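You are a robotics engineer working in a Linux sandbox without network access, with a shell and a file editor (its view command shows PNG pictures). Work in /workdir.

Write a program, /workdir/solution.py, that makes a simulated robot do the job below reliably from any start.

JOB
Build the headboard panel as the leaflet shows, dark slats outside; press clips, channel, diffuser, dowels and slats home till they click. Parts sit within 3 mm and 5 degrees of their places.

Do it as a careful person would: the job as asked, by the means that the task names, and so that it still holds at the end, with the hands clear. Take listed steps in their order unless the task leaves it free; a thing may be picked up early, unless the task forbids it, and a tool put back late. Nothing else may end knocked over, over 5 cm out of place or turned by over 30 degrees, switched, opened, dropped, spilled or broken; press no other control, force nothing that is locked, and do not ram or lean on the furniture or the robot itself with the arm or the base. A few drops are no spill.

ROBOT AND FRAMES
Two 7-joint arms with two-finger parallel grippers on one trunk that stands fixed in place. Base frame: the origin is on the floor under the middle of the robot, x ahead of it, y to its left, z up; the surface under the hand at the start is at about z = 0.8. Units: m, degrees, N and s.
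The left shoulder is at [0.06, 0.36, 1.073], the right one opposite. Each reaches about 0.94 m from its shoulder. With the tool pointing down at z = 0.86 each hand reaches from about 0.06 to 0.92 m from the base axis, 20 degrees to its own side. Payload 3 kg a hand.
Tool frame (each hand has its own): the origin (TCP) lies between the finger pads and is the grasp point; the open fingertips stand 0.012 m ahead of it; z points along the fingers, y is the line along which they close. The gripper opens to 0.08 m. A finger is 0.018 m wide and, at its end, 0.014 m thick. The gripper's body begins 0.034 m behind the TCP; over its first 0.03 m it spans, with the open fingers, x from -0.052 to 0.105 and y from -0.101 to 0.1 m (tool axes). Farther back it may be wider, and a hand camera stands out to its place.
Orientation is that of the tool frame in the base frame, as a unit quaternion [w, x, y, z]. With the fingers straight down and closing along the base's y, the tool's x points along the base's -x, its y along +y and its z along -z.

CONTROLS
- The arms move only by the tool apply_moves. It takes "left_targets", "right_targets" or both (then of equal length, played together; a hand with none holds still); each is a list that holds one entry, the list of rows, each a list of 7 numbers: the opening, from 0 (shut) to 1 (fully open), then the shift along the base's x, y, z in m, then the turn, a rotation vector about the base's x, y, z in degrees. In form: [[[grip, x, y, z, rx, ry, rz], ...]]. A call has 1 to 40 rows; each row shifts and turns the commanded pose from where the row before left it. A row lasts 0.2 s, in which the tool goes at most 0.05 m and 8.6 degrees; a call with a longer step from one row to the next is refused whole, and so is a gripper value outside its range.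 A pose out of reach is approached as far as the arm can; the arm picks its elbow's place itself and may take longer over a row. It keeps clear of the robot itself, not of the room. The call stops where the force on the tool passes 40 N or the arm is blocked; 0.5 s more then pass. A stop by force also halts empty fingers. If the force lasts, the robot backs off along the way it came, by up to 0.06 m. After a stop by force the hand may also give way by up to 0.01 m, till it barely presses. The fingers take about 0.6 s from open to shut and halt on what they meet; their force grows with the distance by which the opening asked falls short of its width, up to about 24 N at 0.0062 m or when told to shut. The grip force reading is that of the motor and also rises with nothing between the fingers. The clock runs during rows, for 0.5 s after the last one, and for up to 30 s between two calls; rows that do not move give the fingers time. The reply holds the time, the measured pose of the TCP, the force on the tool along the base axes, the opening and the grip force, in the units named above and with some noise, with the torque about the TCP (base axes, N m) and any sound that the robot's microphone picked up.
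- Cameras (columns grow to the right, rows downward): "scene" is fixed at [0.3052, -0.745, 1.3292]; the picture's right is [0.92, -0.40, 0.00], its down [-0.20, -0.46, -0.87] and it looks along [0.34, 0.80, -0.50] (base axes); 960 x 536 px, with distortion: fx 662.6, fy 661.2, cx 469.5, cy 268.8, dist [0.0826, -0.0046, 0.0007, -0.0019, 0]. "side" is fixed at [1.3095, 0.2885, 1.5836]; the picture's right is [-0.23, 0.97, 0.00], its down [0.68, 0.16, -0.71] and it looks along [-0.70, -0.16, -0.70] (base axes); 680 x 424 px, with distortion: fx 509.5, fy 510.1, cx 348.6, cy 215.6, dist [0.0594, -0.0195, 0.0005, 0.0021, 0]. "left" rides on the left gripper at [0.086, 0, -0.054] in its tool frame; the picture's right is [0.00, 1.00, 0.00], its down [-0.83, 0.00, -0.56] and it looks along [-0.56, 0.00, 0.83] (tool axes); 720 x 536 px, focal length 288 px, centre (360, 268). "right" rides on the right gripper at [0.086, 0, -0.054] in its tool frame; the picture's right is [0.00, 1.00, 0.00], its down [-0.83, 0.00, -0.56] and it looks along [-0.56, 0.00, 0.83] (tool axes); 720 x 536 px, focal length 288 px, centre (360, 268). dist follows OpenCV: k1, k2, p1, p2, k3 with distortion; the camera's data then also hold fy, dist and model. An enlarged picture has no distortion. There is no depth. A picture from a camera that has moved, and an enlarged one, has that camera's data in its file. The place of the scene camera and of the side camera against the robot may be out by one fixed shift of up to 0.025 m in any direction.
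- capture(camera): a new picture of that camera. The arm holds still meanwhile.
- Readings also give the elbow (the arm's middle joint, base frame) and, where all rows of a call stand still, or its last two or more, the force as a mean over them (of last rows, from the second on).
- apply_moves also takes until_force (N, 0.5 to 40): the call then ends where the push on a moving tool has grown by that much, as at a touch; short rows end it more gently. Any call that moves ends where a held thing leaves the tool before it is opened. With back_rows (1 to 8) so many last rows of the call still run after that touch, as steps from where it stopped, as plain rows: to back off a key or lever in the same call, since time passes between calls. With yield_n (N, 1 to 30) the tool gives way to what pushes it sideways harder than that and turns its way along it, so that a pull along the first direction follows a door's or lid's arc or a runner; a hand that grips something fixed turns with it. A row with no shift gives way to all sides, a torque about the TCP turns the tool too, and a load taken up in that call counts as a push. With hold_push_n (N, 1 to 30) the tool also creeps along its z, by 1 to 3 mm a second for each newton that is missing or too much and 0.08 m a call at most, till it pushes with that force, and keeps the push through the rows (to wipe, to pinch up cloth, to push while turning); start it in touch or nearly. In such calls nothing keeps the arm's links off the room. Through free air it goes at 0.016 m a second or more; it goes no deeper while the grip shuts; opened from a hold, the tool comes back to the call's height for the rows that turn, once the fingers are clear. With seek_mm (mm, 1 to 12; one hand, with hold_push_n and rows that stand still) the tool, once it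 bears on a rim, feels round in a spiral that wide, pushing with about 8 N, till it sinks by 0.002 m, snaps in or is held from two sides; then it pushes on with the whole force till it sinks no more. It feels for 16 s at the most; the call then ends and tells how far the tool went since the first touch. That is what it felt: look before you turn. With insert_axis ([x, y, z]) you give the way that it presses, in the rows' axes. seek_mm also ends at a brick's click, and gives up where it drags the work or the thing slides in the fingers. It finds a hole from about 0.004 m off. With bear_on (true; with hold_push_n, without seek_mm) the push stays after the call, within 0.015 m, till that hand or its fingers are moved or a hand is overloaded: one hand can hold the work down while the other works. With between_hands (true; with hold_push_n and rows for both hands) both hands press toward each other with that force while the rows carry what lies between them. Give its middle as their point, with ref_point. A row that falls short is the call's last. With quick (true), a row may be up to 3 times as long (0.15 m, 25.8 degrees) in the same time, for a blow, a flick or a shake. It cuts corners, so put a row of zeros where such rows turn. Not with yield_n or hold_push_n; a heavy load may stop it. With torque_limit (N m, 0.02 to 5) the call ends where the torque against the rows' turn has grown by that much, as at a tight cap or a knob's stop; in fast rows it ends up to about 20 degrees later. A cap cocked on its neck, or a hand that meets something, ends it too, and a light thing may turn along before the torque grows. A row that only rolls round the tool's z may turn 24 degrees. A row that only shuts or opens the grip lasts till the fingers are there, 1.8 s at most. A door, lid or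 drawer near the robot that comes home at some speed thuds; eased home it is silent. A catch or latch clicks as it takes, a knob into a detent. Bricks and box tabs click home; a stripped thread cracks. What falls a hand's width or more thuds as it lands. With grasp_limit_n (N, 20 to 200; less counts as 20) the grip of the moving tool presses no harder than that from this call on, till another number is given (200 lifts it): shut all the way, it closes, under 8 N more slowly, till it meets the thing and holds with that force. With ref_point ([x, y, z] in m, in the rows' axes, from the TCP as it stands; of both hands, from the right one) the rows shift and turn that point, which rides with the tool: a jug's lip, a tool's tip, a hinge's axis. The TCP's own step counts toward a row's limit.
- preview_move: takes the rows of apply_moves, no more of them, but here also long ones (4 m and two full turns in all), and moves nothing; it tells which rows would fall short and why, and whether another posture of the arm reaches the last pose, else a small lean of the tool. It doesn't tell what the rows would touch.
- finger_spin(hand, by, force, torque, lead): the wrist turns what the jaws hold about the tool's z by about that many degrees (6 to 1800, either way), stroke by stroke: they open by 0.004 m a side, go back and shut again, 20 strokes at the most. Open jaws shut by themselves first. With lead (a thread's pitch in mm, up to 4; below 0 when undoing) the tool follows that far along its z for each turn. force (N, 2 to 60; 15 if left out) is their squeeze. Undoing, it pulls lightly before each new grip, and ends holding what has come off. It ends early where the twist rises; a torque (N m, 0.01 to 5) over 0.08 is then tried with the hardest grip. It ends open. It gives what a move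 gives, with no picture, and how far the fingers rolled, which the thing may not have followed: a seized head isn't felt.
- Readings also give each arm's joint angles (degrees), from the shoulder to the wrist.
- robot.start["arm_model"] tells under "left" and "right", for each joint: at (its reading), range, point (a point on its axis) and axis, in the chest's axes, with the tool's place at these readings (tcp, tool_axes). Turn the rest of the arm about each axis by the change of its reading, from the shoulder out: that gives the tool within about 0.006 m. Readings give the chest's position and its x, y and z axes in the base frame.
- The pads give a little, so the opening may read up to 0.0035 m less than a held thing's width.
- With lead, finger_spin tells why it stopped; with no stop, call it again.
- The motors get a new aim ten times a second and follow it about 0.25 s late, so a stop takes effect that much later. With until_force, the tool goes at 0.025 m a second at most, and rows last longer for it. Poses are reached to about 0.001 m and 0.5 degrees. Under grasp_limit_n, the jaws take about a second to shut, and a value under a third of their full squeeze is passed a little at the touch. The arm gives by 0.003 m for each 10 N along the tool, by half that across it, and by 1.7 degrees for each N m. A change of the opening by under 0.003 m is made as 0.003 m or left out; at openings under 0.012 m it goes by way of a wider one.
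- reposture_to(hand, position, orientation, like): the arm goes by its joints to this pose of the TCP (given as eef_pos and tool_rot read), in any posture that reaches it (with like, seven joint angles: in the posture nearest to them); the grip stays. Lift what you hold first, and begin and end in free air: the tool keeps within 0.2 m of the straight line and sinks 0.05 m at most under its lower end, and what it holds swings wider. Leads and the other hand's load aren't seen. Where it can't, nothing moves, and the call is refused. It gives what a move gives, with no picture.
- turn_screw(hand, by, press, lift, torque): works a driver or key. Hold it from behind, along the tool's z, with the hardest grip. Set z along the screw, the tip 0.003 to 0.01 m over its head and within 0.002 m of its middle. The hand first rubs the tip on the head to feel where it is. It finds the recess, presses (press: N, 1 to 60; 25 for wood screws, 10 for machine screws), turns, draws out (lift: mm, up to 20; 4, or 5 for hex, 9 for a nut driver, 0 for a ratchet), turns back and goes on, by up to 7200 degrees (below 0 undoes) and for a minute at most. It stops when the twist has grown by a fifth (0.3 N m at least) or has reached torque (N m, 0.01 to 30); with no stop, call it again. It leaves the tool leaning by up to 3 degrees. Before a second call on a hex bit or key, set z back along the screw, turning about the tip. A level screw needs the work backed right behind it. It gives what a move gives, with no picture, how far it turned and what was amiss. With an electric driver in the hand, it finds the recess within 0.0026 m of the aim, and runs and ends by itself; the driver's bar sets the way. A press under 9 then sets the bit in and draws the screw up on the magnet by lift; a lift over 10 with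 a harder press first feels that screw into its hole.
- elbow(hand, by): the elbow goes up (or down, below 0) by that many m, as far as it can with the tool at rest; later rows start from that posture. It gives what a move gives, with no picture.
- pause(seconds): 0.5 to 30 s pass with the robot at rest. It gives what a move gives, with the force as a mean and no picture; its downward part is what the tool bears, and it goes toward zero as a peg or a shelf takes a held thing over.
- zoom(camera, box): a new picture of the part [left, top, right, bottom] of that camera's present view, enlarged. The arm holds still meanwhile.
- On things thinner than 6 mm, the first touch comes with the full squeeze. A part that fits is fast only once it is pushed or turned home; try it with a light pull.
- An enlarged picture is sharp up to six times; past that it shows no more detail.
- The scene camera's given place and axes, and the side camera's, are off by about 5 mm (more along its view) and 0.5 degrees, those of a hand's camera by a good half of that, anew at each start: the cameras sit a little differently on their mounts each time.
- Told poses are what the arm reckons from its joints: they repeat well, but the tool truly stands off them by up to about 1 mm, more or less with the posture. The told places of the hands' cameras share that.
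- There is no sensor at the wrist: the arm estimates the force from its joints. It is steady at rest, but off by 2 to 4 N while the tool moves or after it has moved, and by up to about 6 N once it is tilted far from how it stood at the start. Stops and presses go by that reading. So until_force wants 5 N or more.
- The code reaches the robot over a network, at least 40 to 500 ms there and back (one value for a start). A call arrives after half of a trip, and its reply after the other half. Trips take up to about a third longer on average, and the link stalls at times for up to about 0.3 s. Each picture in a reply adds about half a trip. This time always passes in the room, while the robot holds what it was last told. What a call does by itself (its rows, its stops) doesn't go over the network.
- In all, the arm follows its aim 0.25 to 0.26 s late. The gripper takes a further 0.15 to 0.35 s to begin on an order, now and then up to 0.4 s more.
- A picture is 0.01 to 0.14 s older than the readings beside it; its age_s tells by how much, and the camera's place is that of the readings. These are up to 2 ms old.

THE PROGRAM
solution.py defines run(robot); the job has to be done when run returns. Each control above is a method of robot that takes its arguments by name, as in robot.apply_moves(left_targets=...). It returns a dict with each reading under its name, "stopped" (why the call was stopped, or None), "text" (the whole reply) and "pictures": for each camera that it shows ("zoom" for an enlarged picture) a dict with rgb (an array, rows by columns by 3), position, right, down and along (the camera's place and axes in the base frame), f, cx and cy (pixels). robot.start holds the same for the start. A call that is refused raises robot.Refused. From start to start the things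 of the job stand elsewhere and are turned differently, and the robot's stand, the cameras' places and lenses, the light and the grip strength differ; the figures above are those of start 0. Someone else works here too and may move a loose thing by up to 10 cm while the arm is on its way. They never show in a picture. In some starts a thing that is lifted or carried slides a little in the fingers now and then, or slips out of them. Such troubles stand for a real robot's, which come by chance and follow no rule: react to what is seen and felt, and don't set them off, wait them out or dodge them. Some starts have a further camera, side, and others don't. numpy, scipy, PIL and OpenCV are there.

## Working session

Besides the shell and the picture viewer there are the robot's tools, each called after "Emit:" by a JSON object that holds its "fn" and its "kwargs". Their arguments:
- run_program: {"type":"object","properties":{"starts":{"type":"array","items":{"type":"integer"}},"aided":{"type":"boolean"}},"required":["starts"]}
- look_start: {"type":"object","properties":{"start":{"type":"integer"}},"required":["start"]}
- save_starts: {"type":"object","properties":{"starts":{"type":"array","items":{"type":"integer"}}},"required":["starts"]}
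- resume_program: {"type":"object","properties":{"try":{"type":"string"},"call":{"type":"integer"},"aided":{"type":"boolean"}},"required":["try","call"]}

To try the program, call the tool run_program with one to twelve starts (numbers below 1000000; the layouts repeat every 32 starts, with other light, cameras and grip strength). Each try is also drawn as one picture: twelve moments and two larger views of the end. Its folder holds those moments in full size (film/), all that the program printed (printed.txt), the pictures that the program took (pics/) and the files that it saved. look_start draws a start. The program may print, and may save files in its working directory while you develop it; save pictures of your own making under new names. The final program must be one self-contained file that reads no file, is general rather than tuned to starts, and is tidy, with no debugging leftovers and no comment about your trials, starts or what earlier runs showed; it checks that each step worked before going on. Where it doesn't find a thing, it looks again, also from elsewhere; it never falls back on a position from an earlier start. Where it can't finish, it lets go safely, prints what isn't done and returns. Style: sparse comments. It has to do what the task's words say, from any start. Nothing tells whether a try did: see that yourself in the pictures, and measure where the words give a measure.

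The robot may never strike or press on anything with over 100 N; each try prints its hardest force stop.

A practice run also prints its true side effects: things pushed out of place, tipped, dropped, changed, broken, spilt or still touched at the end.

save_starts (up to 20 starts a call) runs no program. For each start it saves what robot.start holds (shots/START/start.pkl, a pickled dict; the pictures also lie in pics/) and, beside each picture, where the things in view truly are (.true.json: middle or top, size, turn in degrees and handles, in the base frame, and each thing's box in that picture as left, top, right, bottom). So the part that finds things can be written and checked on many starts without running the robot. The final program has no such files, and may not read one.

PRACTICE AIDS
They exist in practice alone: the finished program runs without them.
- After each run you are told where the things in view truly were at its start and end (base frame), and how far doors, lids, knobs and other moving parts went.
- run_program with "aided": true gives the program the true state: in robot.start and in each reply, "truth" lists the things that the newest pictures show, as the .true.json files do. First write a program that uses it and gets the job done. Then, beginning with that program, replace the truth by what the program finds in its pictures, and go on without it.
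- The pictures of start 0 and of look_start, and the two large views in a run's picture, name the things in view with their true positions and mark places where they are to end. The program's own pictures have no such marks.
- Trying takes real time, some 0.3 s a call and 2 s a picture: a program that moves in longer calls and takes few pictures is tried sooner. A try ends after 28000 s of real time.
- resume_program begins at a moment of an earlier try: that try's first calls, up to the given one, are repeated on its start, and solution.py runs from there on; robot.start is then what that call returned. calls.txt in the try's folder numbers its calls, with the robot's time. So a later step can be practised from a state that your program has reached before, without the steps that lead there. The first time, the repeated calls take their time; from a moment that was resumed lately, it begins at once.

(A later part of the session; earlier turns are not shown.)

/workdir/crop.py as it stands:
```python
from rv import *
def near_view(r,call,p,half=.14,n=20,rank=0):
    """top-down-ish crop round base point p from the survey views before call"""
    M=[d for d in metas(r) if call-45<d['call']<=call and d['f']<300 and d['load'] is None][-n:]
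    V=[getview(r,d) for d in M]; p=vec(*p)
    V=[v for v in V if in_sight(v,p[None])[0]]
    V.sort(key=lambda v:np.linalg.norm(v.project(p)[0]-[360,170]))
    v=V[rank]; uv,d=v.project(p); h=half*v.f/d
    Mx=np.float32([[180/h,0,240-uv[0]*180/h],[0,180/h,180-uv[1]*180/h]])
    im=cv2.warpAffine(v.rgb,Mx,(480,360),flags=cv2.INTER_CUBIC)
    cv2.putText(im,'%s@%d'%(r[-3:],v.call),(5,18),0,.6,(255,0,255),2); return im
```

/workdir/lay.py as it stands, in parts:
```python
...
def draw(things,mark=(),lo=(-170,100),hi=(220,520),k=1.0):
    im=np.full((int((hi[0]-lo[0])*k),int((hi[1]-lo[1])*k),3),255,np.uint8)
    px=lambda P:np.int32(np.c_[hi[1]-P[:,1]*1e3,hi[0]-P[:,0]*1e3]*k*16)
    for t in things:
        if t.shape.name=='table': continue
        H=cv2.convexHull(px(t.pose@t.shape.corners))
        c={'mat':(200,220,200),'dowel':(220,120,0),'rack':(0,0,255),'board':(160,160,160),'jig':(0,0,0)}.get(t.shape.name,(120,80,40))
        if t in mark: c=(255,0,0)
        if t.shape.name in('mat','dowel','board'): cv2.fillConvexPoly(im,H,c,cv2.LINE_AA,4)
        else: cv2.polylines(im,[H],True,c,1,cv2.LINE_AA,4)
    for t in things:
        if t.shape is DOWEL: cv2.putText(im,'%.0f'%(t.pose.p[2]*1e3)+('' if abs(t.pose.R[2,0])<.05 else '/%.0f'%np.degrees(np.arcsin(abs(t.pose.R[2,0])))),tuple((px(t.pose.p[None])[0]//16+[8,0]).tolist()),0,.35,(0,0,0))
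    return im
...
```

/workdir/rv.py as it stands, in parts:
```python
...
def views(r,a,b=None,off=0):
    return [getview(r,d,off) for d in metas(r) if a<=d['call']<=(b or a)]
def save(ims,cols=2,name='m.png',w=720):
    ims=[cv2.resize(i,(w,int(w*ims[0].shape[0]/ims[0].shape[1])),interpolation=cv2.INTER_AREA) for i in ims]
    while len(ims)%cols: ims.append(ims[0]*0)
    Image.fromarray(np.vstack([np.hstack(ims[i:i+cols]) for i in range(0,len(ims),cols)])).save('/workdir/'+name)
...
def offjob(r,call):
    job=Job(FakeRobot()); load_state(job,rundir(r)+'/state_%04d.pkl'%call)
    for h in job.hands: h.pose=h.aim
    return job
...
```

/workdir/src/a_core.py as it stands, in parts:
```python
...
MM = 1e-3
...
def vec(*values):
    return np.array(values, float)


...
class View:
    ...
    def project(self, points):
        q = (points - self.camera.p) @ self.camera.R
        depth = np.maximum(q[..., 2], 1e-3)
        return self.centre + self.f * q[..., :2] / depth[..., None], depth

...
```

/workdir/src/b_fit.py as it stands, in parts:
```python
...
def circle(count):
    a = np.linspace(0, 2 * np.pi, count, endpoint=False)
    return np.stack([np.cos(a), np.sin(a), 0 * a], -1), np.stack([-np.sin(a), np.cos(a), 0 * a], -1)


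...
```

```bash
cd /workdir && f() { awk -v a=$2 -v b=$3 '$1>=a && $1<=b' runs/$1/log.txt | sed "s/('rack'[^)]*), //; s/('[a-z]* slat'[^)]*),\? \?//g; s/'dowel', //g" | grep -v 'board \|hover\|advance\|push 14\|push 20\|   top' | cut -c1-220; }; f 032_start228 620 675; echo; f 031_start196 405 447 | tail -3; echo;  f 032_start239 755 920 | grep -v 'held\|offer\|touch\|push\|dither'; f 032_start239 993 1040; echo; f 032_start228 255 325; grep '^66[2-4] ' runs/032_start232/trace.txt | cut -c1-200; python3 - <<'E'
from rv import *
from crop import near_view
ims=[v.rgb for v in views('032_start232',656,661)]+[v.rgb for v in views('032_start228',622,632)]
job=offjob('032_start232',655)
for v in views('032_start232',656,661):
    im=v.rgb.copy(); P=v.board@(MM*vec((-150,425,-18),(140,425,-18)))
    P=P[0]+np.linspace(0,1,100)[:,None]*(P[1]-P[0])
    for u in v.project(P)[0]: cv2.circle(im,(int(u[0]),int(u[1])),2,(255,0,255),-1)
    ims.append(im)
save(ims[2:4]+ims[-2:],2,w=520)
E
```

```text
 627 inspect right dowel [  7.5 -45.2  15.6] yaw -149.0 rv [-109.9   30.4] moved 24.0 worth 0.55 last 0.76
 627 plan right dowel direct score 20.0 margin 5.0 opening 20.0 [  7.6 -45.1  31. ] yaw 1.0 rv [-0.1  0.1]
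 631 picked right dowel width 0.0 of 10.0 off [-0.1 -0.2 -0.8]
 632 TROUBLE the grip on the dowel is not right 
 665 survey [(-80, 233, -13, 0.84), (-146, 406, -13, 0.84), (14, -45, 5, 0.83), (-161, 196, -17, 0.81), (-162, 332, -22, 0.79), (-165, -15, -22, 0.77)]
 669 inspect right dowel [ 13.7 -45.    5.3] yaw 1.2 rv [ 0. -0.] moved 0.4 worth 0.91 last 0.90
 669 plan right dowel direct score 9.4 margin 2.2 opening 17.2 [  1.8 -46.6  14.2] yaw 1.2 rv [-0. -0.]

 412 picked left dowel width 0.0 of 10.0 off [-0.3  0.4  0.3]
 413 TROUBLE the grip on the dowel is not right 
 446 survey [(-79, 233, -13, 0.86), (-145, 407, -13, 0.86), (32, 532, -22, 0.85), (-161, 196, -17, 0.82), (-162, 332, -22, 0.82), (-164, -15, -22, 0.78)]

 789 placed dowel gaps [-0.6  0.4  5.1 -1.1  0.3  5.1] worth 0.77 felt False
 798 placed dowel gaps [-0.  -0.3 -0.7 -0.1  0.2 -0.7] worth 0.73 felt True
 798 TROUBLE no dowel is found that can be gripped 
 831 survey [(-104, 142, -13, 0.78)]
 835 inspect left dowel [-103.9  141.8  -13.1] yaw -1.4 rv [0. 0.] moved 0.4 worth 0.92 last 0.82
 835 slide left dowel [-103.9  141.8  -13.1] yaw -1.4 rv [0. 0.] by [-60.    1.5   0. ] at [-0.   0.  17.4]
 840    slid [-12.    0.3  -0.4] [ 0.3 -2.3  2. ]
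 870 survey [(-104, 141, -13, 0.8)]
 874 inspect left dowel [-103.9  141.9  -13.1] yaw -1.4 rv [0. 0.] moved 0.9 worth 0.91 last 0.88
 874 slide left dowel [-103.9  141.9  -13.1] yaw -1.4 rv [0. 0.] by [-60.    1.5   0. ] at [-0.  -6.  17.4]
 879    slid [-41.2   1.5  -0.3] [-0.4 -1.1  1.4]
 909 survey [(-129, 142, -13, 0.79)]
 913 inspect left dowel [-129.1  141.6  -13.1] yaw -1.8 rv [0. 0.] moved 0.5 worth 0.91 last 0.88
 913 plan left dowel direct score 11.6 margin 4.0 opening 20.0 [-143.1  142.1   -4.2] yaw -1.8 rv [-0.  0.]
 918 picked left dowel width 8.4 of 10.0 off [ 0.3 -0.  -0.2]
 993 inspect left pale slat [103.9 460.  -17.8] yaw -1.3 rv [-0.  0.] moved 0.5 worth 0.92 last 0.93
 993 DROP flip pale slat
 997 inspect left pale slat [104.1 460.2 -17.8] yaw -1.3 rv [180.  -0.] moved 0.3 worth 0.90 last 0.93
 997 plan left pale slat move score 6.3 margin 3.2 opening 38.5 [ 44.1 462.3 -12.9] yaw -1.3 rv [-0. -0.]
1000 TROUBLE something is in the way of the fingers at the pale slat 
1033 survey []
1037 inspect left pale slat [103.9 459.8 -17.8] yaw -1.3 rv [-0.  0.] moved 0.4 worth 0.92 last 0.93
1037 plan left pale slat direct score 11.0 margin 3.5 opening 38.5 [103.9 460.6  -4.4] yaw -1.3 rv [-0.  0.]

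 262 inspect left channel [ 3.7 30.7  9. ] yaw 90.1 rv [-90.  -0.] moved 3.0 worth 0.67 last 0.75
 266 inspect left channel [ 4.4 30.   6. ] yaw 90.1 rv [-92.   -0.2] moved 3.1 worth 0.78 last 0.77
 266 plan left channel move score 5.6 margin 5.0 opening 25.0 [ 4.  89.9 16.1] yaw -89.9 rv [2.  0.2]
 271 picked left channel width 17.1 of 15.0 off [-0.   0.2  0. ]
 275 held left channel [-60.3  -0.    9.5] -> [-61.9  -0.   13. ] turn [0.1 0.7 0.1] worth 0.76
 279 roll left 45 width 14.0 of 18.0 off [ 0.3 -0.8  0.9] F [ 1.   0.7 -0.4]
 280 TROUBLE the channel was not taken over 
 288 set down left channel [ 0. 30.  9.] yaw 89.9 rv [-89.9  -0. ] tilt -0
 324 survey [('diode bar', 45, -220, -14, 0.81), ('diffuser', 36, -288, -12, 0.86), (-146, 406, -13, 0.85), (-80, 233, -13, 0.84), (-25, 476, -22, 0.82), (-162, 332, -22, 0.82), (-161, 196, -17, 0.81), (3, 464, -22, 0.79
662 t1205 cpu124 advance/pick/go/play l [585.6 402.5 885.7] F [-0.7  0.7  1.7] w20.4 [9.0, 14.0, -14.0, 132.0, 6.0, 35.0, 34.0]  
663 t1210 cpu124 pick/creep/feel/play l [585.8 401.9 822. ] F [-1.9  0.5  1.8] w20.4 [8.0, 22.0, -11.0, 132.0, 9.0, 27.0, 31.0] {'until_force': 7} ["stopped in row 23 (left hand): the force on the too
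664 t1211 cpu124 pick/creep/feel/play l [585.8 401.9 822.1] F [-0.6  1.6  2.4] w20.4 [8.0, 22.0, -11.0, 132.0, 9.0, 27.0, 31.0] {'until_force': 7} ["stopped in row 3 (left hand): the force on the tool
```

View /workdir/m.png

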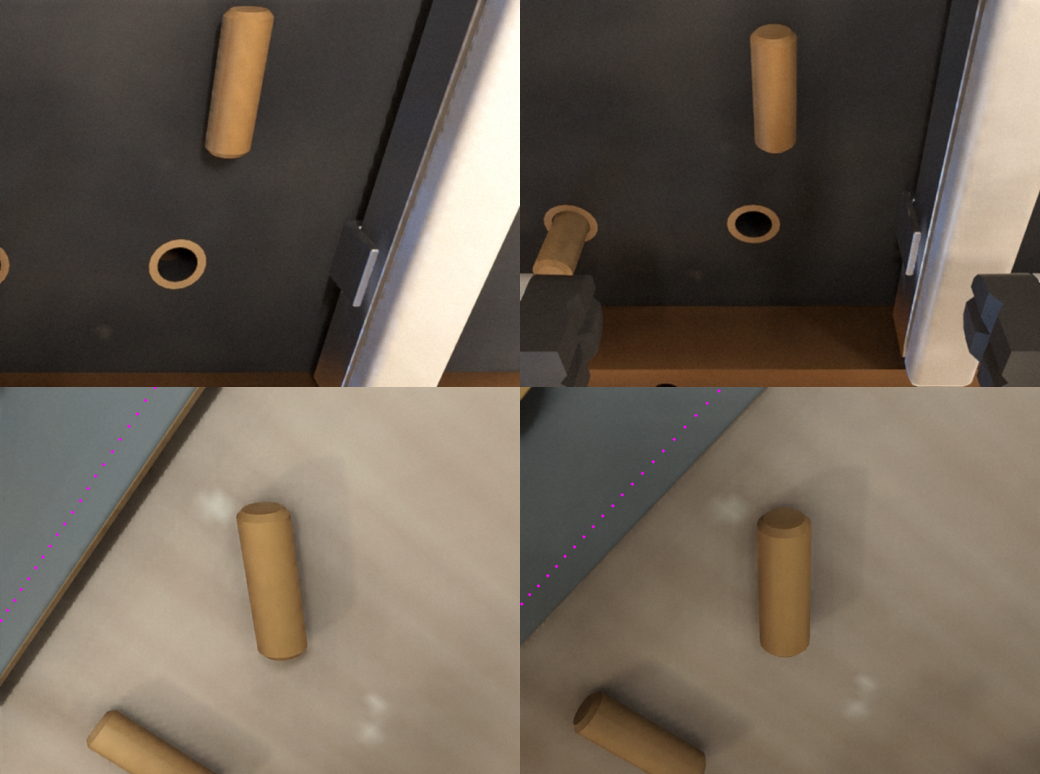

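```bash
cd /workdir; ls; cat build.sh; wc -l src/*.py
```

```text
__pycache__
build.sh
cal1.py
cal2.py
cal3.py
cal4.py
cal5.py
calib_0.pkl
calib_2.pkl
crop.py
dev.py
dims.py
dims2.py
drops.py
dry.py
ed.py
ev.py
ex1.py
ex10.py
ex2.py
ex3.py
ex4.py
ex5.py
ex6.py
ex7.py
ex8.py
ex9.py
ex_head.py
ex_util.py
final_a.py
flips.py
kin.py
lay.py
lg.sh
lib.py
m.png
m2.png
montage.py
pics
resume.txt
runs
rv.py
shots
slides.py
sol_020.py
sol_021.py
sol_022.py
sol_024.py
sol_031.py
solution.py
spy.py
src
src_024
src_031
st.py
start0
sv.py
t.py
t2.py
tboard.py
tcol.py
tf.py
theld.py
tins.py
tins2.py
tins3.py
tmem.py
treg.py
tsurvey.py
tup.py
v1.py
v2.py
#!/bin/bash
# build.sh: dev build (with spy.py); build.sh final: strips the DEV lines
cd /workdir
if [ "$1" = final ]; then cat src/[a-y]_*.py | sed -E 's/^( +)  ([^ ].*)  # DEV2$/\1\2/' | grep -v '# DEV$' > solution.py
else cat src/[a-y]_*.py spy.py "$@" > solution.py; fi
python3 -m py_compile solution.py
   182 src/a_core.py
   228 src/b_fit.py
   186 src/c_hand.py
   115 src/d_board.py
   294 src/e_find.py
    26 src/f_job.py
   237 src/g_plan.py
   674 src/h_job.py
  1942 total
```

```bash
cd /workdir; cat src/g_plan.py
```

```text
# In mm: depths of grip, the grip's place along the part, and the heights over its home at which it is
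# still free and at which it has surely entered.
Fitting = namedtuple("Fitting", "bites offset free entered clicks")
FITTINGS = {RAIL: Fitting((15, 11, 7), 0, 16, 12, False),
            CLIP: Fitting((12, 9), 0, 5, 2.5, True),
            CHANNEL: Fitting((11, 8, 5.5), 15, 18, 8, True),
            BAR: Fitting((5,), 15, 4, 1.8, False),
            DIFFUSER: Fitting((8, 5.5), 15, 6, 2.5, True),
            DOWEL: Fitting((12,), 0, 12, 8.5, True),
            PALE: Fitting((11, 8, 5.5), 0, 22, 16, True),
            DARK: Fitting((11, 8, 5.5), 0, 22, 16, True)}
STEPS = [(RAIL, [Pose(MM * vec(x, 0, 11), rz(90)) for x in (108, -108)]),
         (CLIP, [Pose(MM * vec(x, 0, 8)) for x in (55, -55)]),
         (CHANNEL, [Pose(11.5 * MM * UP)]),
         (BAR, [Pose(10 * MM * UP)]),
         (DIFFUSER, [Pose(22.5 * MM * UP)]),
         (DOWEL, [Pose(ring + 3 * MM * UP, ry(90)) for ring in RINGS]),
         (PALE, [Pose(MM * vec(0, y, 9)) for y in (-52, 52)]),
         (DARK, [Pose(MM * vec(0, y, 9)) for y in (-104, 104)])]
FIXTURES = fixtures()
KEEP_OUT = [Thing(Shape("tools", (300, 700, 70)), Pose(MM * vec(330, -500, 8))),
            Thing(Shape("leaflet", (100, 540, 300)), Pose(MM * vec(305, 110, 78), ry(30)))]
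BRINK = Thing(Shape("brink", (200, 2400, 200)), Pose(MM * vec(-280, 0, 0)))
CLEARANCE, RIM, HANDS_APART = 42.5 * MM, 19 * MM, 0.12
FINGER = MM * np.array([(x, y, z) for x in np.linspace(-9, 9, 7) for y, z in (
    *((y, 12.4) for y in np.linspace(0, 14.2, 6)), *lattice((0, 7, 14.2), (8.5, 4.5, 0.5)),
    (9, -5.6), (18, -5.6), (23, -9.6), (28, -13.6), (36, -21))])
GRIPPER_BODY = MM * np.r_[lattice((-52, 0, 40), (-101, -50, 0, 50, 101), (-34,)), lattice((80, 105), (-25, 25), (-44,))]
DOWEL_ALONG = Pose((TIP + 3 * MM) * UP, ry(-90))

# Width: what the pads hold, if known; span: what they have to pass; ready: the part can be fitted from this grip.
Grip = namedtuple("Grip", "tool width span liking ready opening margin", defaults=(0.0, 0.0))


def room(points, obstacles):
    """Least distance from the obstacles for each set of points."""
    middle = points.reshape(-1, 3).mean(0)
    radius = np.linalg.norm(points - middle, axis=-1).max() + 0.01
    gaps = [t.distance(points).min(-1) for t in obstacles if t.distance(middle) < radius]
    return np.min(gaps + [np.full(points.shape[:-2], 0.01)], 0)


def fingers(opening):
    return np.stack([(FINGER + [0, opening / 2, 0]) * [1, side, 1] for side in (-1, 1)])


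def leeway(points, obstacles):
    """Room beside the points; the surface under them may be nearer."""
    below, beside = room(points, obstacles), room(points + 4 * MM * UP, obstacles)
    return np.where(below > 0.6 * MM, np.minimum(beside, below + 2.5 * MM), -1.0)


def block(size, step):
    """Points that fill a box of this size."""
    return lattice(*(np.linspace(-s / 2, s / 2, int(s / step) + 2) for s in size))


def frame(x, y):
    y = unit(y - x * (x @ y))
    return np.c_[x, y, np.cross(x, y)]


def level_frame(axis):
    """A frame with x along the axis and y level."""
    return frame(axis, np.cross(UP, axis) + [0, 1e-6, 0])


def stands(thing):
    return thing.shape.rod and abs(thing.pose.R[2, 0]) > 0.85


def tilt_of(tool):
    return np.degrees(np.arcsin(tool.R[2, 0]))


def levelling_tilt(shape, held):
    """The tool's tilt at which the held part is level, or a dowel upright."""
    if shape.long:
        return np.degrees(np.arctan(held.R[2, 0] / held.R[0, 0]))
    x, _, z = held.R[:, 0] if shape.rod else -held.R[:, 2]
    angle = np.degrees(np.arctan2(-x, z))
    if not shape.rod:
        return angle
    if abs(held.R[1, 0]) > 0.7:
        return 0.0
    return wrap(angle, 180) if abs(wrap(angle, 180)) < 30 else wrap(angle - 90, 180)


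def bar_grips(thing):
    """Grips across a long part; one that is the wrong way up is best held toward an end, to be passed on."""
    shape, fitting = thing.shape, FITTINGS[thing.shape]
    pose, size = as_it_lies(shape, thing.pose)
    upright, width = thing.pose.R[2, 2] > 0.85, size[1] if pose.R[2, 2] > 0.85 else None
    bites = fitting.bites if upright else min(size[2] / MM - 1.5, 17) * vec(1, 0.7, 0.45)
    for R, dislike in ((pose.R, 0), (level_frame(pose.R[:, 0]), 1))[:1 + (abs(pose.R[2, 1]) > 0.1)]:
        span = abs(R[:, 1] @ pose.R) @ size
        for flip, (k, bite), offset, tilt in product((0, 180), enumerate(bites), steps(60, 15), (0, -15)[:1 + (shape is RAIL)]):
            local = Pose(vec(-offset * MM, 0, size[2] / 2 + TIP - bite * MM), ry(tilt) @ DOWN)
            awkward = abs(offset - fitting.offset) / 20 if upright or not width else (60 - offset) / 30 + 4 * (offset < 45)
            yield Grip(Pose(pose.p, R @ rz(flip)) @ local, width, span, tilt / 12 - dislike - k - awkward,
                       upright and abs(offset) <= (60 if shape is RAIL else 30))


def clip_grips(thing):
    pose = thing.pose
    axis = 1 if abs(pose.R[2, 1]) < 0.7 else 0
    for sign, level, tilt, depth in product((1, -1), (True, False), (None, 0, -15, 15), (4, 1.5, -1)):
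        y = sign * unit(pose.R[:, axis] * [1, 1, 0 if level else 1])
        z = -pose.R[:, 2] if tilt is None else turn(tilt * y) @ -UP
        R = np.roll(frame(y, z), 1, 1)
        tool = Pose(pose.p - R[:, 2] * (TIP - depth * MM), R)
        if R[2, 2] > -0.8 or tilt_of(tool) < -20 or abs(y[2]) > 0.35:
            continue
        lean = levelling_tilt(CLIP, tool.inv() @ pose)
        ready = axis == 1 and abs(lean) < 5 and depth > 0
        left = abs(lean - np.clip(lean, -20, 33))
        yield Grip(tool, CLIP.size[axis], abs(y @ pose.R) @ CLIP.size, depth / 2 - 2 - left / 8 - abs(lean) / 20, ready)


def dowel_grips(thing):
    p, axis = thing.pose.p, thing.pose.R[:, 0]
    if stands(thing):
        for roll in range(0, 360, 30):
            R = level_frame(-axis * np.sign(axis[2])) @ rx(roll)
            yield Grip(Pose(p, R) @ DOWEL_ALONG.inv(), 10 * MM, 10 * MM, 3, True)
        return
    for sign, share in product((1, -1), (1, 0.5, 0)[:1 if abs(axis[2]) < 0.05 else 3]):
        base = Pose(p, level_frame(sign * unit(axis * [1, 1, share])))
        aligned = (1 - share) * abs(axis[2]) < 0.06
        for offset, depth, swivel in product((12, 14, 10, 17, 5, 0), (3.5, 2), (0, 15, -15, 30, -30)):
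            tool = base @ Pose(vec(-offset * MM, 0, TIP - depth * MM - (1 - share) * sign * axis[2] * offset * MM), rz(swivel) @ DOWN)
            span = 10 * MM / np.cos(np.radians(swivel)) + 18 * MM * abs(np.tan(np.radians(swivel)))
            if offset + abs(swivel) / 5 <= 17:
                yield Grip(tool, 10 * MM, span, depth - 3.5 - abs(offset - 12) / 5 - (swivel / 13) ** 2,
                           aligned and 10 <= offset <= 14 and abs(swivel) <= 15)
        for offset, depth, swivel in product((0, 3, -3, 5.5, -5.5), (3.5, 1.5, -1), steps(30, 10)):
            tool = base @ Pose([0, 0, 0], rz(90 + swivel)) @ Pose(vec(offset * MM, 0, TIP - depth * MM), DOWN)
            if aligned and abs(offset) + abs(swivel) / 4 < 11.5:
                yield Grip(tool, None, (31 if swivel else 30) * MM, min(depth / 2, 3 * depth) - 2 - abs(offset) / 4 - (swivel / 16) ** 2, False)


def all_grips(thing):
    maker = {DOWEL: dowel_grips, CLIP: clip_grips}.get(thing.shape, bar_grips)
    return [g for g in maker(thing) if -22 < tilt_of(g.tool) < 35]


def with_headroom(grips, obstacles):
    """The grips that leave the gripper's body room, leaned about the fingertips where need be."""
    kept = []
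    for angle in (0, 8, -8, 15, -15):
        if grips:
            pivot = vec(-9 * MM * np.sign(angle), 0, TIP)
            lean = Pose(pivot, ry(angle)) @ Pose(-pivot)
            clear = room(np.array([g.tool @ lean @ GRIPPER_BODY for g in grips]), obstacles) > 4 * MM
            kept += [g._replace(tool=g.tool @ lean, liking=g.liking - abs(angle) / 5, ready=g.ready and not angle)
                     for g in compress(grips, clear)]
            grips = list(compress(grips, ~clear))
    return [g for g in kept if -22 < tilt_of(g.tool) < 35]


def free_grips(thing, obstacles, scoop=False):
    """The ways to take the thing that leave the fingers room; scooping ones may take a neighbour of its kind along."""
    grips = [g._replace(ready=False, width=None) if scoop else g for g in with_headroom(all_grips(thing), obstacles)]
    if not grips:
        return []
    gaps = MM * vec(5, 3.5, 2.2, 1.3, 0.6, 12, 16, 20, 24)[:9 if scoop else 4]
    points = np.array([[g.tool @ fingers(g.span + 2 * gap) for gap in gaps] for g in grips])
    margins = np.minimum(leeway(points, obstacles), gaps[:, None])
    if scoop:
        margins = np.minimum(margins, leeway(points[:, 4], [t for t in obstacles if t.shape is not thing.shape])[:, None] + 0.5 * MM)
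    free = []
    for grip, margin in zip(grips, margins):
        near_gap, far_gap = gaps[margin.argmax(0)]
        least = margin.max(0).min()
        if least > (0.2 if scoop else 1) * MM and grip.span + near_gap + far_gap < 0.078:
            free.append(grip._replace(tool=grip.tool @ Pose([0, (far_gap - near_gap) / 2, 0]), margin=least,
                                      opening=grip.span + near_gap + far_gap, liking=grip.liking + 2 * min(least / MM, 3.5)))
    return free


def touches(thing):
    """Tool poses that rest the shut fingertips on top of the thing, with how far each is off its middle."""
    shape, yaw = thing.shape, thing.pose.yaw
    skin = thing.pose @ np.concatenate([middle + block(2 * half, 2 * MM) for middle, half in zip(shape.middles, shape.halves)])
    skin = skin[thing.distance(skin) < 0.3 * MM]
    for quarter, along, across in product(range(0, 360, 90), steps(0.3, 0.15), steps(18, 3) * MM):
        tool = downward(thing.pose.p + rz(yaw) @ vec(along * max(shape.size[0], 0.05), across, 0), yaw + quarter)
        under = abs(tool.inv() @ skin)[:, :2]
        top, inner_top = (skin[(under < MM * (vec(9, 14) - inset)).all(1), 2].max(initial=0) for inset in (0, 2.9))
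        if inner_top > max(top - 0.7 * MM, thing.pose.p[2]):
            yield abs(along) + abs(across) / 0.03, Pose([*tool.p[:2], top + TIP], tool.R)


def slides(thing, obstacles):
    """Level shifts that take the thing along a free way."""
    skin = thing.pose @ block(thing.shape.size, 5 * MM) + 3 * MM * UP
    least = min(room(skin, obstacles), MM) - MM
    for angle in range(0, 360, 30):
        way = rz(thing.pose.yaw + angle)[:, 0] * MM
        free = 5 * np.cumprod(room(skin + np.arange(5, 95, 5)[:, None, None] * way, obstacles) > least).sum()
        yield from (length * way for length in (15, 25, 40, 60, 90) if length <= free)


def freedom(thing, obstacles):
    """How easily the fingers get round the thing, from 0 to 3."""
    free = leeway(np.array([g.tool @ fingers(g.span + 6 * MM) for g in all_grips(thing)]), obstacles) > 2 * MM
    return free.mean() + free.all(1).mean() + free.all(1).any()


def squared(shape, held):
    """The part's pose in the hand once the pads have centred it and turned it square."""
    if shape.rod:
        axis = held.R[:, 0]
        if abs(axis[1]) > 0.8:
            return Pose(held.p * [1, 0, 1], rz(90))
        sign = np.sign(axis[2] if abs(axis[2]) > 0.7 else axis[0])
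        return Pose(held.p * [1, 0, 1], frame(unit(sign * axis * [1, 0, 1]), vec(0, 1, 0)))
    axis = held.R[:, abs(held.R[1]).argmax()]
    swing = np.cross(axis * np.sign(axis[1]), [0, 1, 0])
    R = turn(unit(swing) * np.degrees(np.arcsin(np.linalg.norm(swing)))) @ held.R
    return Pose(held.p * [1, 0, 1], R)


def ways_home(hand, shape, held, homes, obstacles):
    """The homes that the hand can bring the held part to, each with the part's and the tool's pose there."""
    turns = [rx(a) for a in range(0, 360, 45)] if shape.rod else [rz(0), rz(180)]
    ways = []
    for home, R in product(homes, turns):
        part = home @ Pose([0, 0, 0], R)
        tool = hand.board @ part @ held.inv()
        if hand.reaches(tool, 0.706) and -20 < tilt_of(tool) < 30:
            if shape is BAR or room(tool @ fingers(shape.size[1] + 5 * MM), obstacles).min() > 0.5 * MM:
                facing = abs(wrap(hand.yaw_for(tool) + (90 * hand.side if shape is RAIL else 0)))
                ways.append((facing / 90 + 100 * max(hand.stretch(tool) - 0.69, 0), home, part))
    return [way[1:] for way in sorted(ways, key=lambda way: way[0])]
```

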